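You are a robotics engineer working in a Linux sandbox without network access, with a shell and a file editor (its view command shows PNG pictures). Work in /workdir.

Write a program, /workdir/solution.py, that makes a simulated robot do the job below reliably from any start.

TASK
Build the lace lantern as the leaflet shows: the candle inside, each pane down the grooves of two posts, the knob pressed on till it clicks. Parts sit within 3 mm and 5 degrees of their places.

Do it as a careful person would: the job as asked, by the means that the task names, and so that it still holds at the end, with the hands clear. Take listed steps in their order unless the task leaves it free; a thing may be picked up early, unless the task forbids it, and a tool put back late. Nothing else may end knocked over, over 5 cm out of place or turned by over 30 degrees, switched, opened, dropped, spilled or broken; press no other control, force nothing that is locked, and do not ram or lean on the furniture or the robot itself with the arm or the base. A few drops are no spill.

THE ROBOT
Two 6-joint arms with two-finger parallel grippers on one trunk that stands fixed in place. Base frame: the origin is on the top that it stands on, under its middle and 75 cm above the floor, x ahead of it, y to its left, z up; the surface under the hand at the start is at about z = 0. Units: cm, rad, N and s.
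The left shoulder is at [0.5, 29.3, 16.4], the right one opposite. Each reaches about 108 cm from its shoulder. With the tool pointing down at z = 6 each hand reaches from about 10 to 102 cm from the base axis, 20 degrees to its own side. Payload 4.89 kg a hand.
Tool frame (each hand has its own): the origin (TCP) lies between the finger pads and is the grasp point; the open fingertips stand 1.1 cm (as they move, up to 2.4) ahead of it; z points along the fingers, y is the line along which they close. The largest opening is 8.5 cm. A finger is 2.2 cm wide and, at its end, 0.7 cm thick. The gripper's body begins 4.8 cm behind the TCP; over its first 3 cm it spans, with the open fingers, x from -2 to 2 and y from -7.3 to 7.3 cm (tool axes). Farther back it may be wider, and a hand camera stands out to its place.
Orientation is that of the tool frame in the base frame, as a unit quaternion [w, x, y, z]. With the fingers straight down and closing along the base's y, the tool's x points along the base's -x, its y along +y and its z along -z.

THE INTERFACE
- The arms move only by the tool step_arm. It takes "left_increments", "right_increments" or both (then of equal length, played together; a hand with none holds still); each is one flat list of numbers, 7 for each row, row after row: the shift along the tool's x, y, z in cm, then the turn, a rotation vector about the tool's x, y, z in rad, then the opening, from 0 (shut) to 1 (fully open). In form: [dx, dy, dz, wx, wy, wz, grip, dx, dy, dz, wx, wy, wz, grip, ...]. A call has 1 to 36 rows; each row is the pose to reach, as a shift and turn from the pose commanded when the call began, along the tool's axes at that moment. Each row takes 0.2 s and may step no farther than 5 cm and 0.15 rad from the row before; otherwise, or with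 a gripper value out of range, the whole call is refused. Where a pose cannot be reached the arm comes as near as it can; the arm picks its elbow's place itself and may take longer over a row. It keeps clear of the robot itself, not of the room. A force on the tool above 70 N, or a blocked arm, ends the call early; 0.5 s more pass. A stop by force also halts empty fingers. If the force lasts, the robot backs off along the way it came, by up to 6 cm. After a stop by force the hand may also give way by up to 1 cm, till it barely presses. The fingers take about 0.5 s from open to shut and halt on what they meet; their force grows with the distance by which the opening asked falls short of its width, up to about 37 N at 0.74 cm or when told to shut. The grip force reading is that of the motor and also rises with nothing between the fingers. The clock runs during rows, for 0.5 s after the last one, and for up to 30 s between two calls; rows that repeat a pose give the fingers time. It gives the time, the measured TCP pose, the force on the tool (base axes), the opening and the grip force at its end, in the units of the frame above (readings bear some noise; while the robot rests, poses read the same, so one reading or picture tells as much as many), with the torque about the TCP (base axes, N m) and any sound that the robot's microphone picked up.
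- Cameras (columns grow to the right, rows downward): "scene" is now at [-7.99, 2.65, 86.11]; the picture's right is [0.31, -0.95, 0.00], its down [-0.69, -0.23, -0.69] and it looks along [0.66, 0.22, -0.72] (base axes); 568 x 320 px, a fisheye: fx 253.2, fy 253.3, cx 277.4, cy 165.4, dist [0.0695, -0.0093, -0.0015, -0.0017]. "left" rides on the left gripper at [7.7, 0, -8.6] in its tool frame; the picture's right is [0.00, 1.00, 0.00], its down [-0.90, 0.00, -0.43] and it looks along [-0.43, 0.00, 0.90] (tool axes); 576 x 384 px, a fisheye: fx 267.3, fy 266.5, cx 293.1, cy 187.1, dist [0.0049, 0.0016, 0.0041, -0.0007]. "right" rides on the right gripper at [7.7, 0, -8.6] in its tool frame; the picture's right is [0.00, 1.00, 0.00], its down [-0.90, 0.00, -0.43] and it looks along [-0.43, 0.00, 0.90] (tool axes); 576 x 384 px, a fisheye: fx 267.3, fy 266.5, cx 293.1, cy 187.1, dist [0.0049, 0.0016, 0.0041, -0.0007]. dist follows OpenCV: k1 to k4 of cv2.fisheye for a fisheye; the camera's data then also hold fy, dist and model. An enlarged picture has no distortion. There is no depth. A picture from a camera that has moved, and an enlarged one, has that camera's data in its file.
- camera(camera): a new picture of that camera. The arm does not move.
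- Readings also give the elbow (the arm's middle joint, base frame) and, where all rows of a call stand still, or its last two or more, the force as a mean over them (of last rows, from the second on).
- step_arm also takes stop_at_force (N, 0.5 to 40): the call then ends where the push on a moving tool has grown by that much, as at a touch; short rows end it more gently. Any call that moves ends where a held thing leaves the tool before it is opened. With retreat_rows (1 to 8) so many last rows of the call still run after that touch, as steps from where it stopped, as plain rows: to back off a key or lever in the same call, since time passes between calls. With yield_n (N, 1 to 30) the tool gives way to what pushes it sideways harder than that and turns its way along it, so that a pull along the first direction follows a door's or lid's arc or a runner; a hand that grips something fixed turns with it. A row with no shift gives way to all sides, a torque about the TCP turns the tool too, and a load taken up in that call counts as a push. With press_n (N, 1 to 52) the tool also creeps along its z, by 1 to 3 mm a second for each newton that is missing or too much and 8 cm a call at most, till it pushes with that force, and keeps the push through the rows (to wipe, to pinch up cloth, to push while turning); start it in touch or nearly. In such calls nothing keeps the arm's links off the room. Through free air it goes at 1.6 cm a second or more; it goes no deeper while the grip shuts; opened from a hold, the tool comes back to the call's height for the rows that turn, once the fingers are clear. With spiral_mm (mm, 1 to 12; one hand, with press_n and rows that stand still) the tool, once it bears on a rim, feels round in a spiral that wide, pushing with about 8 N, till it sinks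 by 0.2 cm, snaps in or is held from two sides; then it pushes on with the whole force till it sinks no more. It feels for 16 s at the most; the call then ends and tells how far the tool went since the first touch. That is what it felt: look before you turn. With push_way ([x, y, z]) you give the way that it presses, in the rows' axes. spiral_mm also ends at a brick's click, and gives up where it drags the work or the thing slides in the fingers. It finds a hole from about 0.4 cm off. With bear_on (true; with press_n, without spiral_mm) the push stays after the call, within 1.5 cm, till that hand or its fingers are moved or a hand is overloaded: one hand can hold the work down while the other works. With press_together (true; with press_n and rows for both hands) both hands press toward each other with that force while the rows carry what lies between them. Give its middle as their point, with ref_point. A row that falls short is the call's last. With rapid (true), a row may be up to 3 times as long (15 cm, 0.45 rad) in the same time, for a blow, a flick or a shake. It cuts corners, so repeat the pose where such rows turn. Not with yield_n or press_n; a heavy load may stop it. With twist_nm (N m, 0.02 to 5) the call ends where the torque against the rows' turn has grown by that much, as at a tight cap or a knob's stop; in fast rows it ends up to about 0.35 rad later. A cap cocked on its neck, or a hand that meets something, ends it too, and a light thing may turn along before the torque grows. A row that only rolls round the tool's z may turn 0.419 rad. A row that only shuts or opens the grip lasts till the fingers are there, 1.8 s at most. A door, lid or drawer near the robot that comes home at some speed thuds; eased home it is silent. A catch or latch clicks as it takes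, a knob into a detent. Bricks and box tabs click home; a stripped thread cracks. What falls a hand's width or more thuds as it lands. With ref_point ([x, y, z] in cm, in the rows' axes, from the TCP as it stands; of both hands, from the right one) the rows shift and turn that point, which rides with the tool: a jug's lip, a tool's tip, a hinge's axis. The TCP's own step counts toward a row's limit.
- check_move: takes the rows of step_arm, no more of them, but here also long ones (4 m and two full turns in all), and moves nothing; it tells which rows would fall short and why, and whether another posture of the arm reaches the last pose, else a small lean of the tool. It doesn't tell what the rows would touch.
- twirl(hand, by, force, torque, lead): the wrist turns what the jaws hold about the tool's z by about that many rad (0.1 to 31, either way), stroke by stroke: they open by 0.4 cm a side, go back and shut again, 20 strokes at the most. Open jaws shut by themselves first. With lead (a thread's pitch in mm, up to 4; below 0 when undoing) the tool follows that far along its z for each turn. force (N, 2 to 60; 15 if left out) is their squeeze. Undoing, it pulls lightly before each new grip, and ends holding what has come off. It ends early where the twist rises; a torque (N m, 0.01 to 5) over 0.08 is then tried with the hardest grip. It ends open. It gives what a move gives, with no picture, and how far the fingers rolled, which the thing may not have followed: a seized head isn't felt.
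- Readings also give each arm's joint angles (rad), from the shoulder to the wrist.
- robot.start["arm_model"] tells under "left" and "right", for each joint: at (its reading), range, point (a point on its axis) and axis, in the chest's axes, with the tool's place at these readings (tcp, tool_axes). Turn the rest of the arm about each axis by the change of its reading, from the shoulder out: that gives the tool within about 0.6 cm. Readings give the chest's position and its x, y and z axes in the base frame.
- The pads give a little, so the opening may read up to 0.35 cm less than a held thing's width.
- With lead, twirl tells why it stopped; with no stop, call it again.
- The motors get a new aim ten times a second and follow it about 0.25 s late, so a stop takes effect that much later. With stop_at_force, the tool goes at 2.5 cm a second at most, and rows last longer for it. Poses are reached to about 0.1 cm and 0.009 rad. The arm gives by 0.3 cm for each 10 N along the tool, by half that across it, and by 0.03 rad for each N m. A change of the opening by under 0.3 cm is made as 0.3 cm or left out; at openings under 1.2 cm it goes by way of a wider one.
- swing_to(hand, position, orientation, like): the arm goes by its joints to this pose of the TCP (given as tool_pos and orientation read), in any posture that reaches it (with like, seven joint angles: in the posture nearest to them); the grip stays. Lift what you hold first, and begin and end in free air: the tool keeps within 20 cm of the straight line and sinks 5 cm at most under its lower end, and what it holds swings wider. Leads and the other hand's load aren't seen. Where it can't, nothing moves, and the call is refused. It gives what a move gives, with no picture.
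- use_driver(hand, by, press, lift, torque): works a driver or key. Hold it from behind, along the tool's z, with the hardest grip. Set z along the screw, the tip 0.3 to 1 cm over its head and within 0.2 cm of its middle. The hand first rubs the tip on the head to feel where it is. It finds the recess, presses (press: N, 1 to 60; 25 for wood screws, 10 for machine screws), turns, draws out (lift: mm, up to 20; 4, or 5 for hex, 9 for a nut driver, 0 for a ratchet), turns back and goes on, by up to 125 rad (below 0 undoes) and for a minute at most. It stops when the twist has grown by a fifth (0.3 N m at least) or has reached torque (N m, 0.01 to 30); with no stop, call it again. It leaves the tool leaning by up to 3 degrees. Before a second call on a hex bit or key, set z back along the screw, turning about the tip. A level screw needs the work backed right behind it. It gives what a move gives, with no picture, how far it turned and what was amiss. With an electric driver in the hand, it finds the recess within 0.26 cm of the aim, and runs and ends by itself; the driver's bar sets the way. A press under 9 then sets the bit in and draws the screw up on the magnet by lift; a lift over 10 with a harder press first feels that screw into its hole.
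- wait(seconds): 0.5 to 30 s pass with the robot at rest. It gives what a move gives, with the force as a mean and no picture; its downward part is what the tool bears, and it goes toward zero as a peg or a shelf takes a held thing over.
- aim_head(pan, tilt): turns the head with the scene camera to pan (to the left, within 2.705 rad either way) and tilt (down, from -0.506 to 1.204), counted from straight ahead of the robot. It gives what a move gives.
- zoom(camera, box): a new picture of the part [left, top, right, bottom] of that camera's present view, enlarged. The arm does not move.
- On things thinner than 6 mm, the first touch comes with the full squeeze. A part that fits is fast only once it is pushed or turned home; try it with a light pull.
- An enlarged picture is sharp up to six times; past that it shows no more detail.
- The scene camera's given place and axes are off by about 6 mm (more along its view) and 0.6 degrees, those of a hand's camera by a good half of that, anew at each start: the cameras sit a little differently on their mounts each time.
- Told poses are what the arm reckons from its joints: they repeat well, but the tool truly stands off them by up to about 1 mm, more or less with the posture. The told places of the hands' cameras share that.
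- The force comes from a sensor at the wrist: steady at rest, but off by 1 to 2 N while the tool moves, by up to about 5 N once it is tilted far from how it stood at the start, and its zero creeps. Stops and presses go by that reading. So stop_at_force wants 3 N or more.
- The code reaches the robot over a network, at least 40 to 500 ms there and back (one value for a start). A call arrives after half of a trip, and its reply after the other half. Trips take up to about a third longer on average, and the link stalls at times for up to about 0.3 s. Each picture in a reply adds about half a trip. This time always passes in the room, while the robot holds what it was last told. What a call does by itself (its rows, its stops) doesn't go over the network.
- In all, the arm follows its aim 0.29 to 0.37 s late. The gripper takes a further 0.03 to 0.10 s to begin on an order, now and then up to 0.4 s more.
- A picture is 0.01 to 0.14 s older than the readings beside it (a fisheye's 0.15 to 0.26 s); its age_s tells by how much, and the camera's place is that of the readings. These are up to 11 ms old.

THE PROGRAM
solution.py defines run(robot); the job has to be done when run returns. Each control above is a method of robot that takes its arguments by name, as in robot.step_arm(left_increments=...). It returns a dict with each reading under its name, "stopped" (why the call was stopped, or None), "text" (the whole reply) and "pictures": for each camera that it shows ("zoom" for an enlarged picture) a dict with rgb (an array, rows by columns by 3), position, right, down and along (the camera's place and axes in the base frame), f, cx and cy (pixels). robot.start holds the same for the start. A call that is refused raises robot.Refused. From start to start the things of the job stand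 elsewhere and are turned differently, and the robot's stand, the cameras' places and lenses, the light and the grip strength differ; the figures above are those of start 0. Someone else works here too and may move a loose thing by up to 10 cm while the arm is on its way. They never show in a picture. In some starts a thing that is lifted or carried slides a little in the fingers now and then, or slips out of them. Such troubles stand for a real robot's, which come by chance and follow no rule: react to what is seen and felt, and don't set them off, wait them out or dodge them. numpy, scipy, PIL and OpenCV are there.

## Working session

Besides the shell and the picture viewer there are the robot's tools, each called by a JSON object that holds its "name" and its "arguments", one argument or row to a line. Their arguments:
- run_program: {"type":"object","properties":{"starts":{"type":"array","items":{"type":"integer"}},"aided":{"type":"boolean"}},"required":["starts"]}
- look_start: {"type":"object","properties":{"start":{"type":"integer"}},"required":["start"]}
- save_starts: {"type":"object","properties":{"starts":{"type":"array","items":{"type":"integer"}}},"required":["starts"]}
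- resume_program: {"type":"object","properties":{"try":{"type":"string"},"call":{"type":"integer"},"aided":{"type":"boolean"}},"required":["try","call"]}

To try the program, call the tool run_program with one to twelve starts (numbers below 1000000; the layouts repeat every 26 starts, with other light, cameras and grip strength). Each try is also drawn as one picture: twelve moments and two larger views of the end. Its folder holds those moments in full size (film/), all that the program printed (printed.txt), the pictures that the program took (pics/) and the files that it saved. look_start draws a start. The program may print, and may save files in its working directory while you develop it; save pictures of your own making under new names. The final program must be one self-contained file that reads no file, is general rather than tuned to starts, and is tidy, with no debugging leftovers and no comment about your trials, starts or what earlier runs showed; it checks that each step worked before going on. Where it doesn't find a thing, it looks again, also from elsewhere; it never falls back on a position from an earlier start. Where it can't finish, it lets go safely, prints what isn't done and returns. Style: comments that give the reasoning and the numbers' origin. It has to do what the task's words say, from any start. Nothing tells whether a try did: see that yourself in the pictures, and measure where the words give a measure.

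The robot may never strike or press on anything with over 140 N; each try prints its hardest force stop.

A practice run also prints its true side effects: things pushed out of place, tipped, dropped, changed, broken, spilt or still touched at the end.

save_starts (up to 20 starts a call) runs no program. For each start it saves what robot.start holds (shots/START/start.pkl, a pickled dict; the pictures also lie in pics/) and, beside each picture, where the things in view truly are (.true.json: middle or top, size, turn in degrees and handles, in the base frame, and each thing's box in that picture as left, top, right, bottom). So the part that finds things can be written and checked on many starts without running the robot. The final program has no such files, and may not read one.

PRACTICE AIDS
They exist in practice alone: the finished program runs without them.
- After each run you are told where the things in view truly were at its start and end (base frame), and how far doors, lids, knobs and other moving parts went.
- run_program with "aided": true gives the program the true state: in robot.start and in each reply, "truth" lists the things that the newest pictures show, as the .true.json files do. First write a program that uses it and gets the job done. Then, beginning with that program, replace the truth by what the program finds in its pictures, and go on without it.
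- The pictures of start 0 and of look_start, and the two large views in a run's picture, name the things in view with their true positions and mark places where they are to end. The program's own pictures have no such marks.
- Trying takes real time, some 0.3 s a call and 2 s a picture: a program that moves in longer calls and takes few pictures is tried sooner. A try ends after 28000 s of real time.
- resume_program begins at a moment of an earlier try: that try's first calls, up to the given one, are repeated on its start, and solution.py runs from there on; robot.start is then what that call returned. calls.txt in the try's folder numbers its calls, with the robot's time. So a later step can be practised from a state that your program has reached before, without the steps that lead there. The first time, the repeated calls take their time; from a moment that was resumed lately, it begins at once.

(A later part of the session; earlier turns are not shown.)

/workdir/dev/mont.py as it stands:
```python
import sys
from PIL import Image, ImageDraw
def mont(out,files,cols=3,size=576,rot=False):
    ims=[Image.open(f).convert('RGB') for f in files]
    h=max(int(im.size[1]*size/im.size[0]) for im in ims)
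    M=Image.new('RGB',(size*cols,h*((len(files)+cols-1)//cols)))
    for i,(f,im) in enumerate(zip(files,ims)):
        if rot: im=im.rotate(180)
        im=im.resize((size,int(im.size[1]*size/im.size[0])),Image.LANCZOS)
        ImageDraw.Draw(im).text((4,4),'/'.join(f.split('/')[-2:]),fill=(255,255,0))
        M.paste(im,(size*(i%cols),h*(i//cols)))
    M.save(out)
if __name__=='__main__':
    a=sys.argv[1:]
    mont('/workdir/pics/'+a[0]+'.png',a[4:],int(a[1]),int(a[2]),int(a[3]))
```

View /workdir/runs/025_start6/film.png

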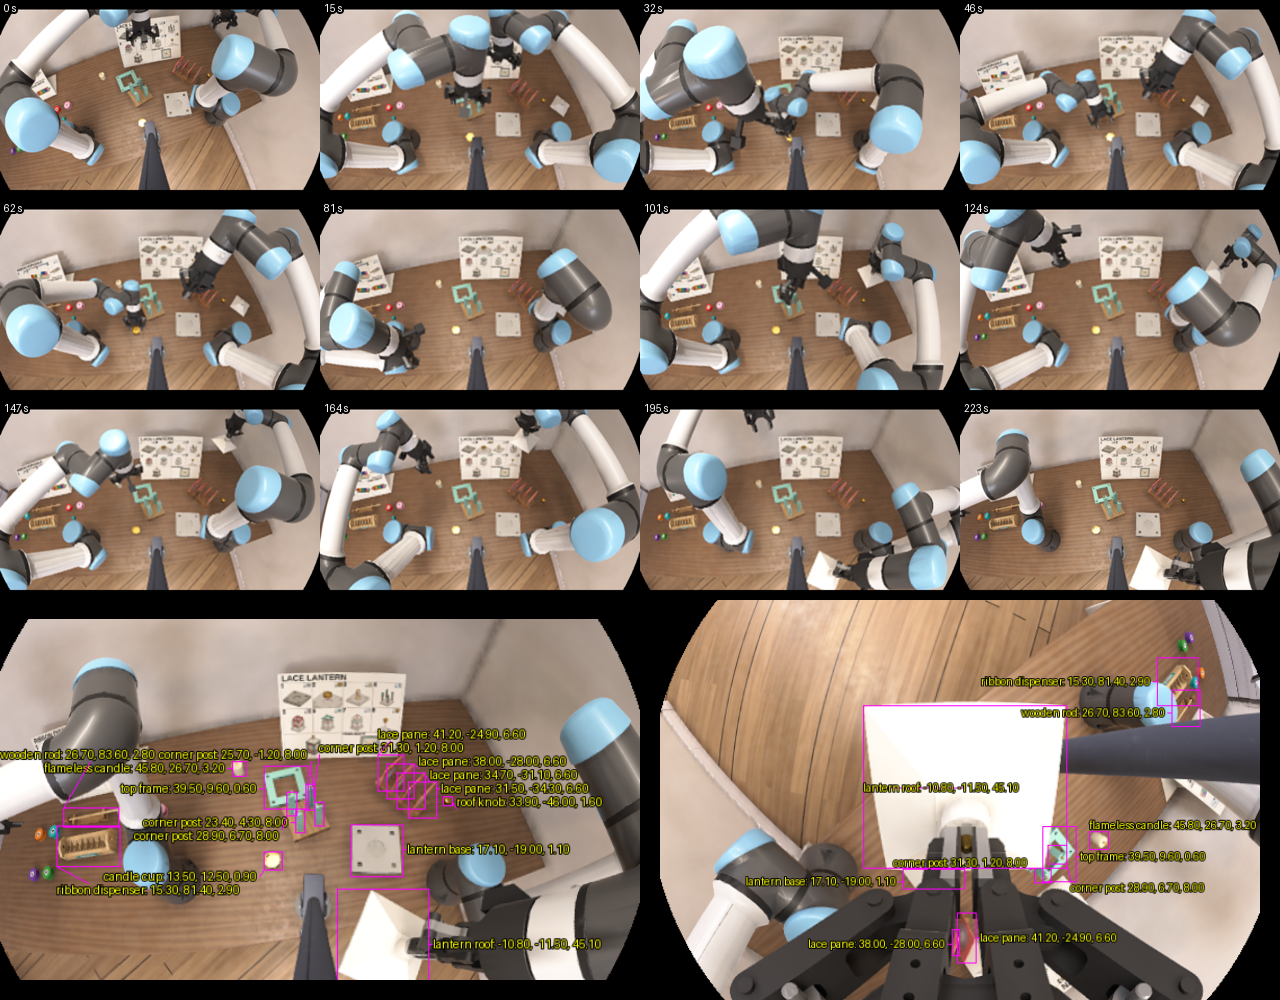

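```bash
cd /workdir/runs; grep -l "left the tool\|left the fingers" */log.txt */printed.txt 2>/dev/null | xargs grep -H -B2 "left the tool" | cut -c1-210; echo; grep -v "faces\|STATE" 025_start38/log.txt | cut -c1-250 | grep -n -B12 -A14 "82 N" | head -60
```

```text
018_start2/log.txt- 424.5 c253   go left [ 0.03  0.03 -0.02] [-1.03  1.98 -2.3 ] w 2.59 f [ 0.1 -0.5 -0.8]
018_start2/log.txt- 424.5 c253 build_in frame right slot 0 width 2.59 [31.52 -16.43 16.77 yaw -168.7 tilt 0.0]
018_start2/log.txt: 429.1 c255   STOP stopped in row 17 (right hand): the held thing left the tool; the commanded pose is now the measured one
018_start2/log.txt: 429.1 c255 Trying again: the right arm stopped short (stopped in row 17 (right hand): the held thing left the tool; the commanded pose is now the measured one).
018_start2/log.txt: 429.1 c255 Not done: the right arm stopped short (stopped in row 17 (right hand): the held thing left the tool; the commanded pose is now the measured one).
--
018_start5/log.txt-  55.0 c46   loc#21 p21 basex1 fit 0.70 col 0.80 d [ 0.01 -0.04  0.  ] [-0.  0.  0.] -> [33.94 -14.83 0.00 yaw 10.7 tilt 0.0]
018_start5/log.txt-  55.0 c46   loc#22 p21 basex1 fit 0.71 col 0.80 d [-0.04 -0.    0.  ] [-0. -0.  1.] -> [33.90 -14.84 0.00 yaw 10.8 tilt 0.0]
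018_start5/log.txt:  57.2 c47   STOP stopped in row 5 (right hand): the held thing left the tool; the commanded pose is now the measured one
018_start5/log.txt:  57.2 c47 Trying again: the right arm stopped short (stopped in row 5 (right hand): the held thing left the tool; the commanded pose is now the measured one).
018_start5/log.txt:  57.2 c47 Not done: the right arm stopped short (stopped in row 5 (right hand): the held thing left the tool; the commanded pose is now the measured one).
--
025_start15/log.txt- 396.4 c268   anding#103 p80 roofx1 fit 0.78 col 0.95 d [-0.04  0.02  0.03] [0. 0. 1.] -> [59.92 -40.25 0.03 yaw 43.4 tilt 0.0]
025_start15/log.txt- 403.6 c272 deliver roof left to base width 2.55 [16.58 -13.43 21.20 yaw 49.2 tilt 28.6]
025_start15/log.txt: 405.4 c274   STOP stopped in row 4 (left hand): the held thing left the tool; the commanded pose is now the measured one
--
025_start40/log.txt- 509.0 c296   anding#126 p90 framex1 fit 0.80 col 0.94 d [-0.12 -0.03  0.02] [0. 0. 0.] -> [38.18 9.61 0.02 yaw 101.1 tilt 0.0]
025_start40/log.txt- 512.0 c299   anding#127 p91 framex1 fit 0.78 col 0.92 d [-0.    0.01  0.06] [ 0.  0. -1.] -> [38.17 9.61 0.06 yaw 101.1 tilt 0.0]
025_start40/log.txt: 519.7 c303   STOP stopped in row 5 (right hand): the held thing left the tool; the commanded pose is now the measured one
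--
025_start6/log.txt-  23.8 c34   anding#18 p25 cupx1 fit 0.70 col 0.94 d [ 0.03 -0.16  0.09] [0. 0. 0.] -> [9.31 3.94 0.09 yaw 0.0 tilt 0.0]
025_start6/log.txt-  25.7 c37   anding#19 p26 cupx1 fit 0.72 col 0.94 d [-0.01 -0.06  0.08] [0. 0. 0.] -> [9.30 3.89 0.08 yaw 0.0 tilt 0.0]
025_start6/log.txt:  32.1 c41   STOP stopped in row 5 (right hand): the held thing left the tool; the commanded pose is now the measured one
--
025_start6/log.txt-  74.8 c76   anding#27 p36 roofx1 fit 0.78 col 0.95 d [-0.12 -0.25  0.03] [ 0.  0. -1.] -> [30.13 -59.00 0.03 yaw 47.8 tilt 0.0]
025_start6/log.txt-  77.4 c79   anding#28 p37 roofx1 fit 0.74 col 0.94 d [ 0.01 -0.04  0.07] [0. 0. 1.] -> [30.17 -59.01 0.07 yaw 47.8 tilt 0.0]
025_start6/log.txt:  83.8 c83   STOP stopped in row 5 (right hand): the held thing left the tool; the commanded pose is now the measured one
--
018_start2/printed.txt:Trying again: the right arm stopped short (stopped in row 17 (right hand): the held thing left the tool; the commanded pose is now the measured one).
018_start2/printed.txt:Not done: the right arm stopped short (stopped in row 17 (right hand): the held thing left the tool; the commanded pose is now the measured one).
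--
018_start5/printed.txt:Trying again: the right arm stopped short (stopped in row 5 (right hand): the held thing left the tool; the commanded pose is now the measured one).
018_start5/printed.txt:Not done: the right arm stopped short (stopped in row 5 (right hand): the held thing left the tool; the commanded pose is now the measured one).

37-  32.8 c48   anding#28 p39 roofx1 fit 0.43 col 0.90 d [0.08 0.08 0.02] [0. 0. 9.] -> [16.00 -11.39 0.02 yaw 41.8 tilt 0.0]
38-  32.8 c49   anding#29 p40 roofx1 fit 0.10 col 0.18 d [ 0.96 -0.15 -0.  ] [   0.    0. -160.] -> [-3.54 -67.31 -0.00 yaw 11.5 tilt 0.0]
39-  41.8 c51 scan right missing ['roof']
40-  41.8 c53   anding#30 p42 roofx1 fit 0.29 col 0.68 d [ 1.86 -1.24  0.01] [  0.   0. 244.] -> [15.72 -11.25 0.01 yaw 41.5 tilt 0.0]
41-  41.8 c54   anding#31 p43 roofx1 fit 0.08 col 0.14 d [-0.49  0.81  0.  ] [  0.   0. 185.] -> [-16.40 7.73 0.00 yaw 86.2 tilt 0.0]
42-  41.8 c55   anding#32 p44 roofx1 fit 0.61 col 0.86 d [-0.64 -0.79  0.01] [  0.   0. -45.] -> [-7.93 -37.92 0.01 yaw 11.1 tilt 0.0]
43-  41.8 c55 fetch cup right [29.45 29.29 2.76 yaw 180.0 tilt 0.0]
44-  54.2 c60   anding#33 p45 cupx1 fit 0.72 col 0.88 d [0.49 0.78 0.08] [0. 0. 0.] -> [29.94 30.07 0.08 yaw 0.0 tilt 0.0]
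45-  56.5 c63   anding#34 p46 cupx1 fit 0.69 col 0.94 d [ 0.03 -0.    0.09] [0. 0. 0.] -> [29.97 30.07 0.09 yaw 0.0 tilt 0.0]
46-  63.8 c67 deliver cup right to base width 4.71 [39.45 -45.25 4.41 yaw 100.5 tilt 0.0]
47-  73.3 c72   e_held#35 p47 cupx1 fit 0.58 col 0.94 d [0.   0.01 0.01] [-2. -1.  0.] -> [39.40 -45.27 6.36 yaw -79.5 tilt 0.3]
48-  73.3 c72   low_up#36 p47 basex1 fit 0.38 col 0.68 d [ 0.48 -0.38  0.  ] [  0.   0. -11.] -> [40.00 -45.54 0.00 yaw 9.9 tilt 0.0]
49:  75.5 c73   STOP stopped in row 5 (right hand): the force on the tool passed its limit at 82 N (the readings are from after the stop); the commanded pose is now the measured one
50:  75.5 c73 Trying again: the right arm stopped short (stopped in row 5 (right hand): the force on the tool passed its limit at 82 N (the readings are from after the stop); the commanded pose is now the measured one).
51-  75.5 c73 deliver cup right to base width 4.71 [40.00 -45.54 4.42 yaw 129.9 tilt 0.2]
52-  77.7 c76   e_held#37 p48 cupx1 fit 0.63 col 0.94 d [-0.    0.01  0.02] [-1.  0. -0.] -> [40.15 -45.61 6.33 yaw -50.2 tilt 0.4]
53-  77.7 c76   low_up#38 p48 basex1 fit 0.28 col 0.56 d [ 0.57 -0.31  0.  ] [ 0.  0. 11.] -> [40.61 -45.75 0.00 yaw 10.5 tilt 0.0]
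54-  77.7 c77   anding#39 p49 basex1 fit 0.43 col 0.67 d [ 4.15 -0.25 -0.04] [ 0.  0. 11.] -> [44.12 -45.07 -0.04 yaw 10.5 tilt 0.0]
55-  77.7 c77 scan right missing ['base']
56-  77.7 c79   anding#40 p51 basex1 fit 0.39 col 0.67 d [ 0.64 -0.17 -0.03] [ 0.  0. 63.] -> [44.16 -45.09 -0.03 yaw 10.5 tilt 0.0]
57-  77.7 c79 scan scene missing ['base']
58-  77.7 c81   anding#41 p53 basex1 fit 0.32 col 0.53 d [-0.2   0.89 -0.  ] [ 0.  0. 78.] -> [-8.30 -51.14 -0.00 yaw 11.3 tilt 0.0]
59-  77.7 c82   anding#42 p54 basex1 fit 0.16 col 0.33 d [-0.01  0.    0.  ] [  0.   0. -42.] -> [-5.01 -67.50 0.00 yaw 11.3 tilt 0.0]
60-  77.7 c83   anding#43 p55 basex1 fit 0.48 col 0.71 d [-0.56 -0.09  0.01] [  0.   0. -50.] -> [40.48 -45.22 0.01 yaw 10.9 tilt 0.0]
61-  86.6 c85 scan right missing ['base']
62-  86.6 c87   anding#44 p57 basex1 fit 0.30 col 0.52 d [ 0.69 -0.58  0.03] [ 0.  0. 63.] -> [44.75 -44.99 0.03 yaw 10.5 tilt 0.0]
63-  90.3 c89 scan right missing ['base']
64-  90.3 c91   anding#45 p59 basex1 fit 0.30 col 0.56 d [0.79 0.08 0.02] [  0.   0. -57.] -> [44.24 -41.73 0.02 yaw 10.5 tilt 0.0]
```

```bash
cd /workdir/runs; grep -v "faces\|STATE" 025_start40/log.txt | cut -c1-200 | sed -n '/fetch cup/,/fetch post/p' | head -90; sed -n '300,354p' 025_start40/calls.txt | tr '\n' ';'
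```

```text
  21.3 c27 fetch cup right [32.54 30.13 2.76 yaw -120.0 tilt 0.0]
  36.4 c32   anding#19 p25 cupx1 fit 0.75 col 0.94 d [1.57 0.82 0.05] [0. 0. 0.] -> [34.10 30.95 0.05 yaw 0.0 tilt 0.0]
  39.4 c35   anding#20 p26 cupx1 fit 0.73 col 0.94 d [0.   0.02 0.11] [0. 0. 0.] -> [34.10 30.97 0.11 yaw 0.0 tilt 0.0]
  47.5 c39 deliver cup right to base width 4.77 [28.90 -11.42 4.41 yaw -138.8 tilt 0.0]
  52.1 c42   e_held#21 p27 cupx1 fit 0.65 col 0.94 d [-0.01  0.01  0.01] [ 1. -2. -0.] -> [28.95 -11.42 6.17 yaw -18.7 tilt 0.2]
  52.1 c42   low_up#22 p27 basex1 fit 0.38 col 0.78 d [-0.11 -0.13  0.  ] [ 0.  0. -3.] -> [28.81 -11.56 0.00 yaw 11.1 tilt 0.0]
  54.9 c44   e_held#23 p28 cupx1 fit 0.62 col 0.94 d [0.02 0.02 0.04] [ 1. -0. -0.] -> [28.80 -11.62 3.24 yaw -18.9 tilt 0.2]
  54.9 c44   low_up#24 p28 basex1 fit 0.32 col 0.75 d [-0.01 -0.03  0.  ] [0. 0. 0.] -> [28.81 -11.60 0.00 yaw 11.1 tilt 0.0]
  59.3 c46    touched cup proud 0.55 aside (0, 0) force [0.6 0.2 0.4]
  60.9 c48   e_held#25 p29 cupx1 fit 0.65 col 0.94 d [-0.02  0.01 -0.02] [-0. -1.  0.] -> [28.85 -11.50 3.19 yaw -18.9 tilt 0.4]
  60.9 c48   low_up#26 p29 basex1 fit 0.32 col 0.70 d [-0. -0.  0.] [ 0.  0. -0.] -> [28.81 -11.57 0.00 yaw 11.1 tilt 0.0]
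  65.3 c50    touched cup proud 0.59 aside (0, 0) force [0.6 0.3 0.9]
  67.0 c52   e_held#27 p30 cupx1 fit 0.64 col 0.94 d [ 0.   -0.01  0.01] [ 1. -1. -0.] -> [28.84 -11.62 3.16 yaw -18.9 tilt 0.2]
  67.0 c52   low_up#28 p30 basex1 fit 0.31 col 0.75 d [-0.01 -0.03  0.  ] [ 0.  0. -0.] -> [28.81 -11.59 0.00 yaw 11.0 tilt 0.0]
  71.2 c54    touched cup proud 0.59 aside (0.13, 0.13) force [0.9 1.1 0.8]
  72.9 c56   e_held#29 p31 cupx1 fit 0.65 col 0.94 d [-0.  0.  0.] [ 0. -1. -0.] -> [28.93 -11.48 3.10 yaw -18.9 tilt 0.2]
  72.9 c56   low_up#30 p31 basex1 fit 0.32 col 0.75 d [ 0. -0.  0.] [0. 0. 0.] -> [28.81 -11.57 0.00 yaw 11.1 tilt 0.0]
  77.2 c58    touched cup proud 0.56 aside (-0.13, -0.13) force [0.4 0.  1.1]
  78.8 c60   e_held#31 p32 cupx1 fit 0.65 col 0.94 d [ 0.01 -0.01 -0.01] [ 0. -1. -0.] -> [28.61 -11.67 3.14 yaw -18.9 tilt 0.3]
  78.8 c60   low_up#32 p32 basex1 fit 0.32 col 0.75 d [-0.01 -0.04  0.  ] [ 0.  0. -1.] -> [28.81 -11.61 0.00 yaw 11.0 tilt 0.0]
  83.2 c62    touched cup proud 0.56 aside (0.13, -0.13) force [0.7 0.3 0.8]
  84.8 c64   e_held#33 p33 cupx1 fit 0.64 col 0.94 d [-0.01  0.    0.01] [-0. -0.  0.] -> [28.86 -11.74 3.15 yaw -18.9 tilt 0.3]
  84.8 c64   low_up#34 p33 basex1 fit 0.33 col 0.75 d [-0.02 -0.01  0.  ] [ 0.  0. -0.] -> [28.79 -11.58 0.00 yaw 11.1 tilt 0.0]
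  89.0 c66    touched cup proud 0.56 aside (-0.13, 0.13) force [0.5 0.5 0.8]
  90.7 c68   e_held#35 p34 cupx1 fit 0.64 col 0.94 d [-0.01  0.01  0.01] [0. 1. 0.] -> [28.70 -11.39 3.18 yaw -18.9 tilt 0.2]
  90.7 c68   low_up#36 p34 basex1 fit 0.32 col 0.75 d [-0.03 -0.02  0.  ] [ 0.  0. -0.] -> [28.79 -11.59 0.00 yaw 11.0 tilt 0.0]
  95.3 c70    touched cup proud 0.57 aside (0.3, 0) force [-0.2  0.4  1. ]
  97.0 c72   e_held#37 p35 cupx1 fit 0.65 col 0.94 d [0.01 0.   0.  ] [-0.  1. -0.] -> [29.08 -11.63 3.10 yaw -18.9 tilt 0.2]
  97.0 c72   low_up#38 p35 basex1 fit 0.32 col 0.75 d [-0.02 -0.02  0.  ] [0. 0. 0.] -> [28.79 -11.59 0.00 yaw 11.1 tilt 0.0]
 101.6 c74    touched cup proud 0.54 aside (-0.3, 0) force [0.3 0.  0.8]
 103.3 c76   e_held#39 p36 cupx1 fit 0.62 col 0.94 d [-0.   -0.01  0.  ] [-0.  0.  0.] -> [28.54 -11.46 3.18 yaw -18.9 tilt 0.1]
 103.3 c76   low_up#40 p36 basex1 fit 0.31 col 0.72 d [-0.01 -0.    0.  ] [ 0.  0. -0.] -> [28.81 -11.57 0.00 yaw 11.1 tilt 0.0]
 107.9 c78    touched cup proud 0.55 aside (0, 0.3) force [0.7 0.6 1.2]
 109.5 c80   e_held#41 p37 cupx1 fit 0.64 col 0.94 d [-0.01  0.   -0.01] [ 0. -0.  0.] -> [28.92 -11.31 3.16 yaw -19.4 tilt 0.4]
 109.5 c80   low_up#42 p37 basex1 fit 0.31 col 0.75 d [ 0.01 -0.02  0.  ] [0. 0. 0.] -> [28.83 -11.59 0.00 yaw 11.1 tilt 0.0]
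 114.0 c82    touched cup proud 0.60 aside (0, -0.3) force [0.4 0.3 1. ]
 115.6 c83 Trying again: the cup doesn't go home.
 115.6 c83 deliver cup right to base width 4.77 [28.85 -11.59 4.46 yaw -108.9 tilt 0.3]
 118.2 c86   e_held#43 p38 cupx1 fit 0.68 col 0.94 d [ 0.   -0.02  0.09] [ 0. -0.  0.] -> [28.83 -11.56 6.05 yaw 10.7 tilt 0.2]
 118.2 c86   low_up#44 p38 basex1 fit 0.33 col 0.72 d [ 0.01 -0.01  0.  ] [0. 0. 0.] -> [28.83 -11.57 0.00 yaw 11.1 tilt 0.0]
 118.2 c87   anding#45 p39 basex1 fit 0.86 col 0.76 d [ 1.72 -0.02  0.08] [0. 0. 1.] -> [30.50 -11.26 0.08 yaw 11.1 tilt 0.0]
 118.2 c87 Trying again: the base isn't where it was.
 118.2 c87 deliver cup right to base width 4.74 [30.50 -11.28 4.55 yaw -168.9 tilt 0.3]
 123.2 c90   e_held#46 p40 cupx1 fit 0.62 col 0.94 d [0.01 0.   0.52] [-0. -3. -0.] -> [30.51 -11.26 5.60 yaw -48.9 tilt 0.1]
 123.2 c90   low_up#47 p40 basex1 fit 0.86 col 0.81 d [-0.01 -0.02  0.  ] [ 0.  0. -0.] -> [30.50 -11.28 0.00 yaw 11.1 tilt 0.0]
 126.1 c92   e_held#48 p41 cupx1 fit 0.63 col 0.92 d [ 0.    0.   -0.01] [ 1. -0.  0.] -> [30.54 -11.22 3.09 yaw -48.9 tilt 0.1]
 126.1 c92   low_up#49 p41 basex1 fit 0.84 col 0.82 d [0.02 0.02 0.  ] [ 0.  0. -0.] -> [30.51 -11.25 0.00 yaw 11.1 tilt 0.0]
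 130.9 c94    touched cup proud -0.01 aside (0, 0) force [0.4 0.8 1.2]
 134.2 c97   locate#50 p42 basex2 fit 0.68 col 0.76 d [-0.01 -0.01  0.  ] [0. 0. 0.] -> [30.51 -11.26 0.00 yaw 11.1 tilt 0.0]
 134.2 c97   locate#51 p42 cupx1 fit 0.68 col 0.92 d [-0.06  0.03  0.  ] [-1. -4.  0.] -> [30.46 -11.24 1.65 yaw -48.9 tilt 0.2]
 134.2 c97    confirm cup fit 0.68 True
 134.2 c97 fetch candle right [9.26 15.87 3.76 yaw -150.0 tilt 14.3]
 148.2 c102   anding#52 p43 candlex1 fit 0.84 col 0.70 d [ 0.14 -0.1  -0.06] [0. 0. 0.] -> [9.26 15.69 -0.06 yaw 0.0 tilt 0.0]
 151.2 c105   anding#53 p44 candlex1 fit 0.80 col 0.86 d [-0.03 -0.01 -0.01] [0. 0. 0.] -> [9.24 15.67 -0.01 yaw 0.0 tilt 0.0]
 160.2 c109 deliver candle right to base width 3.77 [30.67 -11.32 6.16 yaw 161.1 tilt 14.3]
 167.2 c112   e_held#54 p45 candlex1 fit 0.62 col 0.09 d [0.07 0.03 0.01] [-4.  3. -1.] -> [30.42 -11.30 7.70 yaw -48.9 tilt 0.2]
 167.2 c112   low_up#55 p45 basex2 fit 0.76 col 0.94 d [ 0.01 -0.01  0.  ] [ 0.  0. -0.] -> [30.52 -11.27 0.00 yaw 11.1 tilt 0.0]
 170.1 c114   e_held#56 p46 candlex1 fit 0.63 col 0.09 d [ 0.04  0.01 -0.01] [-3.  2. -1.] -> [30.47 -11.26 4.71 yaw -49.0 tilt 0.2]
 170.1 c114   low_up#57 p46 basex2 fit 0.77 col 0.88 d [-0.02  0.03  0.  ] [0. 0. 1.] -> [30.49 -11.24 0.00 yaw 11.1 tilt 0.0]
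 175.8 c116    touched candle proud 0.05 aside (0, 0) force [0.7 0.9 1.4]
 180.0 c119   locate#58 p47 basex3 fit 0.78 col 0.95 d [ 0.01 -0.02  0.  ] [ 0.  0. -0.] -> [30.51 -11.26 0.00 yaw 11.1 tilt 0.0]
 180.0 c119   locate#59 p47 candlex1 fit 0.76 col 0.01 d [-0.02  0.01 -0.03] [-3. -3. -0.] -> [30.49 -11.26 2.37 yaw -48.9 tilt 0.3]
 180.0 c119    confirm candle fit 0.76 True
 180.0 c119 fetch post right [20.81 3.00 12.81 yaw -171.7 tilt 0.2]
300 514.1 s step_arm;301 516.0 s step_arm;302 518.1 s step_arm;303 519.7 s step_arm;304 520.0 s check_move;305 522.3 s step_arm;306 522.9 s check_move;307 525.7 s step_arm;308 526.1 s camera;309 527.1 s check_move;310 530.5 s step_arm;311 530.9 s camera;312 531.8 s zoom;313 532.6 s check_move;314 538.0 s step_arm;315 538.4 s check_move;316 541.5 s step_arm;317 541.9 s camera;318 543.0 s check_move;319 548.5 s step_arm;320 548.9 s check_move;321 553.0 s step_arm;322 553.3 s camera;323 554.4 s check_move;324 558.4 s step_arm;325 558.8 s camera;326 559.7 s zoom;327 560.7 s check_move;328 563.8 s step_arm;329 564.2 s camera;330 565.0 s zoom;331 565.8 s check_move;332 568.3 s step_arm;333 568.7 s camera;334 569.6 s check_move;335 572.5 s step_arm;336 572.9 s camera;337 574.0 s check_move;338 577.3 s step_arm;339 577.6 s camera;340 578.6 s check_move;341 581.9 s step_arm;342 582.3 s camera;343 583.4 s check_move;344 587.2 s step_arm;345 587.6 s camera;346 588.6 s check_move;347 594.1 s step_arm;348 594.5 s check_move;349 599.9 s step_arm;350 600.3 s check_move;351 601.7 s step_arm;352 602.1 s camera;353 603.0 s check_move;354 605.0 s step_arm;
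```

```bash
cd /workdir/runs; grep -v "faces\|STATE" 025_start38/log.txt | cut -c1-170 | sed -n '1,38p;65,80p'; cat /workdir/dev/L.sh; cd /workdir/dev; ./L.sh 025_start38 4 400 2 3 28 32 36 43 | tail -1
```

```text
   0.0 c1   locate#1 p1 finger padsx1 fit 0.85 col 0.00 d [ 0.33 -0.05 -0.55] [ 4. -3. -3.] -> [38.10 -5.97 32.31 yaw -179.9 tilt 0.3]
   0.0 c3 mount left [0.03 0.12 0.64] [5.3  2.01 5.25] trust 0.81
   0.0 c4   locate#2 p4 finger padsx1 fit 0.82 col 0.00 d [-0.07 -0.02  0.78] [3. 3. 1.] -> [43.82 -58.88 27.12 yaw -179.9 tilt 0.4]
   0.0 c6 mount right [-0.02  0.26 -0.73] [-0.56  2.94  0.34] trust 0.85
   3.3 c7 scan scene missing ['leaflet', 'base', 'frame', 'pane rack', 'post board', 'roof', 'candle', 'cup', 'knob']
   3.3 c9   anding#3 p8 leafletx1 fit 0.59 col 0.92 d [ 0.77 -2.09 -0.02] [ 0.  0. 41.] -> [60.08 -5.13 -0.02 yaw -77.5 tilt 0.0]
   3.3 c10   anding#4 p9 basex1 fit 0.32 col 0.53 d [ 0.65 -0.31  0.01] [  0.   0. -42.] -> [-8.29 -51.15 0.01 yaw 11.4 tilt 0.0]
   3.3 c11   anding#5 p10 basex1 fit 0.16 col 0.33 d [-0.01  0.    0.  ] [  0.   0. -42.] -> [-5.01 -67.50 0.00 yaw 11.3 tilt 0.0]
   3.3 c12   anding#6 p11 basex1 fit 0.50 col 0.79 d [-0.6  -0.04  0.01] [   0.    0. -177.] -> [39.45 -45.25 0.01 yaw 10.5 tilt 0.0]
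   3.3 c13   anding#7 p12 framex1 fit 0.57 col 0.94 d [ 0.21 -0.49 -0.25] [  0.   0. 120.] -> [38.26 1.53 -0.25 yaw 13.7 tilt 0.0]
   3.3 c14   anding#8 p13 pane rackx5 fit 0.75 col 0.97 d [-1.65  0.05 -0.48] [   0.    0. -101.] -> [35.31 -24.01 -0.48 yaw 138.6 tilt 0.0]
   3.3 c15   anding#9 p14 post boardx5 fit 0.69 col 0.82 d [-0.98  0.   -0.44] [  0.   0. 152.] -> [21.05 8.27 -0.44 yaw 22.5 tilt 0.0]
   3.3 c16   anding#10 p15 roofx1 fit 0.31 col 0.52 d [ 0.86 -0.56  0.01] [  0.   0. -42.] -> [-7.03 -49.84 0.01 yaw 11.4 tilt 0.0]
   3.3 c17   anding#11 p16 roofx1 fit 0.17 col 0.36 d [ 0.1 -0.  -0. ] [  0.   0. -42.] -> [-3.40 -67.98 -0.00 yaw 11.4 tilt 0.0]
   3.3 c18   anding#12 p17 roofx1 fit 0.15 col 0.36 d [-0.3  -0.03  0.  ] [  0.   0. -40.] -> [-15.78 -51.60 0.00 yaw 11.5 tilt 0.0]
   3.3 c19   anding#13 p18 candlex1 fit 0.62 col 0.89 d [-0.04 -0.26 -0.05] [0. 0. 0.] -> [6.96 23.24 -0.05 yaw 0.0 tilt 0.0]
   3.3 c20   anding#14 p19 cupx1 fit 0.64 col 0.94 d [-0.05 -0.21 -0.08] [0. 0. 0.] -> [29.45 29.29 -0.08 yaw 0.0 tilt 0.0]
   3.3 c21   anding#15 p20 knobx1 fit 0.53 col 0.92 d [-0.13 -0.45 -0.01] [0. 0. 0.] -> [49.37 -32.45 -0.01 yaw 0.0 tilt 0.0]
  13.5 c23 scan left missing ['roof']
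  13.5 c25   anding#16 p22 roofx1 fit 0.30 col 0.70 d [-1.73  1.1  -0.01] [  0.   0. 240.] -> [11.46 -10.82 -0.01 yaw 41.3 tilt 0.0]
  13.5 c26   anding#17 p23 roofx1 fit 0.28 col 0.52 d [-0.28 -0.11  0.01] [ 0.  0. 71.] -> [-9.27 -37.65 0.01 yaw 11.0 tilt 0.0]
  13.5 c27   anding#18 p24 roofx1 fit 0.07 col 0.21 d [0.86 1.92 0.01] [  0.   0. 152.] -> [7.21 -3.84 0.01 yaw 70.6 tilt 0.0]
  20.7 c29 scan right missing ['roof']
  20.7 c31   anding#19 p26 roofx1 fit 0.30 col 0.71 d [ 1.08 -1.25  0.03] [  0.   0. 244.] -> [15.54 -10.61 0.03 yaw 41.5 tilt 0.0]
  20.7 c32   anding#20 p27 roofx1 fit 0.18 col 0.52 d [-0.48  1.94 -0.  ] [ 0.  0. 74.] -> [-2.71 -63.13 -0.00 yaw 11.1 tilt 0.0]
  20.7 c32 scan scene missing ['roof']
  20.7 c34   anding#21 p29 roofx1 fit 0.06 col 0.03 d [-1.92 -1.53  0.  ] [  0.   0. 219.] -> [-15.00 -55.24 0.00 yaw 88.2 tilt 0.0]
  20.7 c35   anding#22 p30 roofx1 fit 0.00 col 0.02 d [0. 0. 0.] [ 0.  0. -0.] -> [-18.00 -60.50 0.00 yaw -0.0 tilt 0.0]
  20.7 c36   anding#23 p31 roofx1 fit 0.43 col 0.90 d [0.08 0.08 0.01] [0. 0. 9.] -> [16.01 -11.39 0.01 yaw 41.8 tilt 0.0]
  27.6 c38 scan right missing ['roof']
  27.6 c40   anding#24 p33 roofx1 fit 0.12 col 0.82 d [-0.7  -2.03 -0.  ] [   0.    0. -145.] -> [14.14 -9.39 -0.00 yaw 60.5 tilt 0.0]
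  32.8 c42 scan right missing ['roof']
  32.8 c44   anding#25 p35 roofx1 fit 0.32 col 0.71 d [ 1.45 -1.13  0.01] [  0.   0. 244.] -> [15.81 -10.84 0.01 yaw 41.5 tilt 0.0]
  32.8 c45   anding#26 p36 roofx1 fit 0.18 col 0.26 d [ 1.78 -1.42 -0.02] [ 0.  0. 75.] -> [-13.06 -12.69 -0.02 yaw 11.1 tilt 0.0]
  32.8 c45 scan scene missing ['roof']
  32.8 c47   anding#27 p38 roofx1 fit 0.15 col 0.30 d [-0.58  0.4  -0.  ] [ 0.  0. 80.] -> [-13.63 -51.17 -0.00 yaw 11.4 tilt 0.0]
  32.8 c48   anding#28 p39 roofx1 fit 0.43 col 0.90 d [0.08 0.08 0.02] [0. 0. 9.] -> [16.00 -11.39 0.02 yaw 41.8 tilt 0.0]
  32.8 c49   anding#29 p40 roofx1 fit 0.10 col 0.18 d [ 0.96 -0.15 -0.  ] [   0.    0. -160.] -> [-3.54 -67.31 -0.00 yaw 11.5 tilt 0.0]
  90.3 c92   anding#46 p60 basex1 fit 0.28 col 0.68 d [-0.24 -1.98  0.  ] [   0.    0. -283.] -> [-1.80 -69.87 0.00 yaw 11.3 tilt 0.0]
  90.3 c92 scan scene missing ['base']
  90.3 c94   anding#47 p62 basex1 fit 0.32 col 0.50 d [-0.17  0.89  0.01] [ 0.  0. 78.] -> [-8.27 -51.13 0.01 yaw 11.4 tilt 0.0]
  90.3 c95   anding#48 p63 basex1 fit 0.16 col 0.33 d [-0.  0. -0.] [  0.   0. -42.] -> [-5.00 -67.50 -0.00 yaw 11.3 tilt 0.0]
  90.3 c96   anding#49 p64 basex1 fit 0.46 col 0.69 d [-0.61 -0.57  0.  ] [  0.   0. -49.] -> [40.54 -45.20 0.00 yaw 11.0 tilt 0.0]
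  97.2 c98 scan right missing ['base']
  97.2 c100   anding#50 p66 basex1 fit 0.83 col 0.85 d [0.35 0.1  0.06] [0. 0. 5.] -> [13.70 -10.69 0.06 yaw 41.5 tilt 0.0]
  97.2 c100 Trying again: the base isn't where it was.
  97.2 c100 deliver cup right to base width 4.71 [13.69 -10.70 4.44 yaw 101.5 tilt 0.2]
 103.9 c103   e_held#51 p67 cupx1 fit 0.59 col 0.94 d [ 0.01 -0.01  0.01] [-1.  0. -0.] -> [13.70 -10.66 6.22 yaw -78.4 tilt 0.1]
 103.9 c103   low_up#52 p67 basex1 fit 0.83 col 0.78 d [ 0.03 -0.02  0.  ] [ 0.  0. -1.] -> [13.73 -10.68 0.00 yaw 41.5 tilt 0.0]
 106.3 c105   e_held#53 p68 cupx1 fit 0.63 col 0.94 d [ 0.01 -0.    0.  ] [-1.  1. -0.] -> [13.72 -10.65 3.19 yaw -78.4 tilt 0.2]
 106.3 c105   low_up#54 p68 basex1 fit 0.84 col 0.75 d [-0.03 -0.01  0.  ] [ 0.  0. -0.] -> [13.72 -10.71 0.00 yaw 41.4 tilt 0.0]
 110.5 c107    touched cup proud -0.03 aside (0, 0) force [ 0.  -0.4  0.3]
 113.4 c110   locate#55 p69 basex2 fit 0.72 col 0.81 d [0.03 0.03 0.  ] [ 0.  0. -0.] -> [13.72 -10.67 0.00 yaw 41.4 tilt 0.0]
 113.4 c110   locate#56 p69 cupx1 fit 0.61 col 0.88 d [0.01 0.05 0.01] [ 1. -3. -0.] -> [13.73 -10.62 1.66 yaw -78.6 tilt 0.2]
#!/bin/bash
# L.sh run cols size n n n
d=$(ls -d /workdir/runs/$1*); c=$2; s=$3; shift 3
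python3 /workdir/dev/mont.py m1 $c $s 0 $(for n in "$@"; do printf "$d/L%03d.jpg " $n; done)
```

```bash
cd /workdir/dev; ./L.sh 025_start38 3 420 4 6 28 32 36 50; ls /workdir/pics/m1.png
```

```text
/workdir/pics/m1.png
```

View /workdir/pics/m1.png

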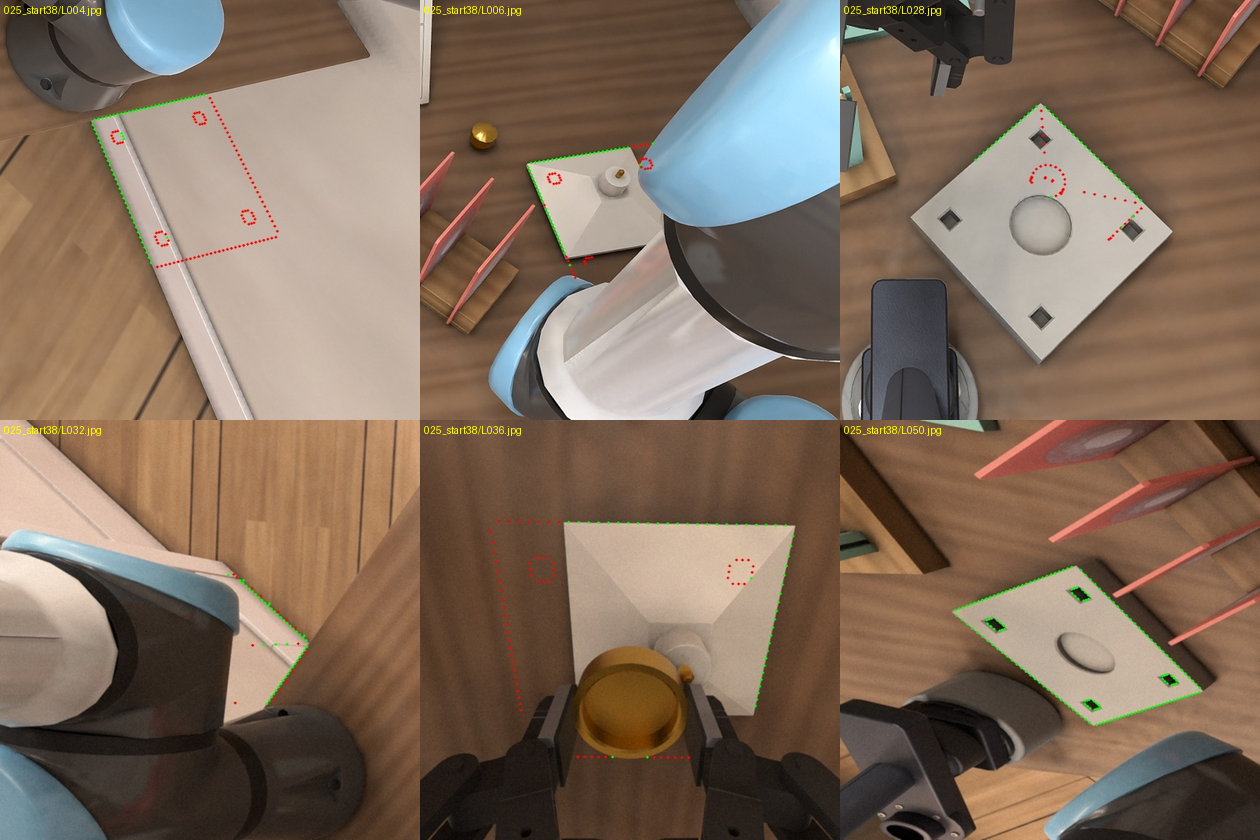

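```bash
cd /workdir/runs; f(){ echo "== $1"; grep -v "faces\|STATE\|confirm" $1/log.txt | cut -c1-200 | grep -B$3 -A$4 "$2" | head -$5; }; f 025_start25 "Trying again" 5 1 40; f 025_start33 "Trying again" 4 2 14; f 025_start35 "Trying again" 4 2 8; f 025_start40 "board isn" 7 1 10; f 025_start38 "pane isn" 7 1 10
```

```text
== 025_start25
  65.8 c59   locate#31 p37 cupx1 fit 0.68 col 0.90 d [-0.03 -0.02 -0.01] [-2.  2. -0.] -> [23.38 -4.27 1.64 yaw 41.0 tilt 0.2]
  65.8 c59 fetch candle right [16.80 37.42 3.75 yaw -30.0 tilt 28.6]
  79.6 c66   anding#32 p38 candlex1 fit 0.73 col 0.71 d [-0.01 -0.19  0.11] [0. 0. 0.] -> [16.48 37.40 0.11 yaw 0.0 tilt 0.0]
  81.8 c69   anding#33 p39 candlex1 fit 0.60 col 0.63 d [-0.09  0.07  0.08] [0. 0. 0.] -> [16.40 37.48 0.08 yaw 0.0 tilt 0.0]
  89.0 c73   EXTRA {'right hand out of reach, approached as far as the arm can': "row 2 (row 2: the arm would meet the robot's body; short by 1.0 cm and 0.0 rad)"}
  89.0 c73 Trying again: the right arm stopped short (None).
  89.0 c73 deliver candle right to base width 3.81 [23.75 -4.36 6.15 yaw -19.0 tilt 28.6]
--
 268.6 c209   anding#89 p90 pane rackx5 fit 0.27 col 0.61 d [-4.18  3.81  0.06] [   0.    0. -183.] -> [12.35 -11.73 0.06 yaw 99.5 tilt 0.0]
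 268.6 c209 scan scene missing ['pane rack']
 268.6 c211   anding#90 p92 pane rackx5 fit 0.29 col 0.54 d [-2.57  3.46  0.01] [  0.   0. 290.] -> [7.93 -12.09 0.01 yaw 51.0 tilt 0.0]
 275.5 c213 scan right missing ['pane rack']
 275.5 c215   anding#91 p94 pane rackx5 fit 0.69 col 0.57 d [ 0.68  2.15 -0.11] [  0.   0. 301.] -> [13.63 -14.21 -0.11 yaw 72.3 tilt 0.0]
 275.5 c215 Trying again: the pane rack isn't where it was.
 275.5 c215 fetch pane left [18.58 -19.35 11.09 yaw 72.0 tilt 1.5]
--
 362.0 c261   locate#106 p104 basex9 fit 0.58 col 0.51 d [-0.01 -0.01  0.  ] [0. 0. 1.] -> [23.39 -4.24 0.00 yaw 11.1 tilt 0.0]
 362.0 c261   locate#107 p104 panex1 fit 0.80 col 0.83 d [0.02 0.   0.03] [ 2.  5. -1.] -> [18.27 -5.22 2.23 yaw 101.0 tilt 0.3]
 362.0 c261 fetch pane left [15.08 -15.91 11.09 yaw 72.0 tilt 3.0]
 364.8 c264   anding#108 p105 pane rackx3 fit 0.19 col 0.29 d [0.73 0.16 0.05] [ 0.  0. 19.] -> [13.44 -14.65 0.05 yaw 70.4 tilt 0.0]
 364.8 c265   anding#109 p106 pane rackx3 fit 0.66 col 0.94 d [-0.38 -0.12  0.01] [ 0.  0. 24.] -> [13.43 -15.05 0.01 yaw 71.7 tilt 0.0]
 364.8 c265 Trying again: the pane rack isn't where it was.
 364.8 c265 fetch pane right [7.64 -12.43 11.05 yaw -107.9 tilt 3.5]
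--
 410.7 c289 fetch pane right [15.20 -19.15 11.15 yaw -107.9 tilt 0.3]
 414.2 c292   anding#118 p112 pane rackx2 fit 0.65 col 0.67 d [ 0.01 -0.02  0.01] [0. 0. 0.] -> [12.95 -16.94 0.01 yaw 72.1 tilt 0.0]
 416.6 c295   stored#119 p113 panex1 fit 0.49 col 0.78 d [ 0.11  0.25 -0.08] [41. -1.  1.] -> [14.21 -16.86 0.54 yaw 72.1 tilt 5.4]
 424.5 c299 deliver pane right to base width 0.28 [22.44 0.85 12.68 yaw -168.9 tilt 0.0]
 429.7 c302   e_held#120 p114 panex1 fit 0.50 col 0.89 d [0.84 0.   0.2 ] [  3. 186. -10.] -> [20.48 0.47 18.79 yaw 11.9 tilt 10.9]
 429.7 c302 Trying again: the pane has turned in the fingers.
 429.7 c302 deliver pane right to base width 0.28 [22.48 0.87 12.96 yaw 10.5 tilt 10.7]
== 025_start33
 403.1 c279    touched roof proud 0.12 aside (0, 0) force [-0.3 -0.8  1.3]
 406.2 c282   locate#109 p80 basex13 fit 0.54 col 0.52 d [-0.02  0.03  0.  ] [0. 0. 0.] -> [30.41 -4.22 0.00 yaw 11.0 tilt 0.0]
 406.2 c282   locate#110 p80 roofx1 fit 0.64 col 0.94 d [ 0.03 -0.    0.12] [ 2.  1. -3.] -> [30.43 -4.22 14.62 yaw 100.8 tilt 0.1]
 406.2 c282 fetch knob left [9.09 -22.47 2.84 yaw 90.0 tilt 0.0]
 413.0 c284 Trying again: the left arm has no clear way.
 413.0 c284 fetch knob left [9.09 -22.47 2.84 yaw 120.0 tilt 0.0]
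 413.0 c284 Trying again: the left arm has no clear way.
 413.0 c284 fetch knob right [9.09 -22.22 2.96 yaw -90.0 tilt 14.3]
 417.4 c287   anding#111 p81 knobx1 fit 0.53 col 0.75 d [-0.3   0.09 -0.01] [0. 0. 0.] -> [8.79 -22.38 -0.01 yaw 0.0 tilt 0.0]
== 025_start35
 361.9 c223    touched pane proud 0.09 aside (0, 0) force [ 0.1 -0.3  0.6]
 365.8 c226   locate#88 p67 basex10 fit 0.61 col 0.59 d [0.01 0.05 0.  ] [ 0.  0. -0.] -> [30.53 -11.35 0.00 yaw 11.0 tilt 0.0]
 365.8 c226   locate#89 p67 panex1 fit 0.83 col 0.83 d [-0.02 -0.    0.02] [ 2. -5.  4.] -> [35.64 -10.35 2.22 yaw 101.2 tilt 0.3]
 365.8 c226 fetch pane left [23.83 -37.37 11.18 yaw 122.9 tilt 28.6]
 369.3 c228 Trying again: the left arm has no clear way.
 369.3 c228 fetch pane left [23.83 -37.37 11.18 yaw -57.1 tilt 28.6]
 392.0 c237   anding#90 p68 pane rackx2 fit 0.81 col 0.89 d [ 0.08 -0.   -0.03] [ 0.  0. -2.] -> [29.61 -33.85 -0.03 yaw 123.0 tilt 0.0]
== 025_start40
 202.4 c134   low_up#65 p51 basex3 fit 0.77 col 0.87 d [ 0.06 -0.04  0.  ] [ 0.  0. -4.] -> [30.53 -11.29 0.00 yaw 11.1 tilt 0.0]
 208.2 c136    touched post proud 0.14 aside (0, 0) force [0.2 1.1 0.8]
 212.3 c139   locate#66 p52 basex4 fit 0.71 col 0.88 d [-0.06  0.01  0.  ] [ 0.  0. -0.] -> [30.47 -11.29 0.00 yaw 11.1 tilt 0.0]
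 212.3 c139   locate#67 p52 postx1 fit 0.73 col 0.80 d [0.   0.   0.14] [ 0. -0.  5.] -> [34.58 -5.18 0.84 yaw -168.7 tilt 0.0]
 212.3 c139 fetch post right [14.76 8.48 12.87 yaw -172.3 tilt 0.2]
 216.4 c142   anding#68 p53 post boardx4 fit 0.13 col -0.20 d [ 1.9  -1.68 -0.01] [   0.    0. -186.] -> [20.23 4.51 -0.01 yaw -3.2 tilt 0.0]
 216.4 c143   anding#69 p54 post boardx4 fit 0.69 col 0.71 d [ 5.45 -2.54  0.01] [  0.   0. 228.] -> [25.53 1.67 0.01 yaw 9.9 tilt 0.0]
 216.4 c143 Trying again: the post board isn't where it was.
 216.4 c143 fetch post right [27.98 5.08 12.79 yaw -170.0 tilt 0.1]
== 025_start38
 403.5 c291   anding#126 p115 pane rackx2 fit 0.24 col 0.42 d [ 0.84 -0.36 -0.02] [ 0.  0. -9.] -> [29.61 -30.83 -0.02 yaw -92.4 tilt 0.0]
 403.5 c292   anding#127 p116 pane rackx2 fit 0.31 col 0.50 d [ 0.35 -3.21  0.02] [   0.    0. -169.] -> [32.35 -25.71 0.02 yaw -9.7 tilt 0.0]
 403.5 c293   anding#128 p117 pane rackx2 fit 0.21 col 0.00 d [ 0.25 -5.42 -0.  ] [  0.   0. 332.] -> [31.22 -25.02 -0.00 yaw 122.2 tilt 0.0]
 403.5 c293 scan scene missing ['pane rack']
 403.5 c295   anding#129 p119 pane rackx2 fit 0.15 col 0.22 d [-0.49 -2.63  0.  ] [0. 0. 6.] -> [19.86 55.62 0.00 yaw -70.9 tilt 0.0]
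 403.5 c296   anding#130 p120 pane rackx2 fit 0.14 col 0.00 d [0.8  4.14 0.  ] [ 0.  0. 17.] -> [13.30 54.34 0.00 yaw 97.2 tilt 0.0]
 403.5 c297   anding#131 p121 pane rackx2 fit 0.49 col 0.89 d [-1.21  0.24 -0.03] [ 0.  0. 13.] -> [29.23 -30.50 -0.03 yaw 138.3 tilt 0.0]
 403.5 c297 Trying again: the pane isn't where it was.
 403.5 c297 fetch pane right [30.79 -28.83 11.07 yaw -41.6 tilt 0.4]
```

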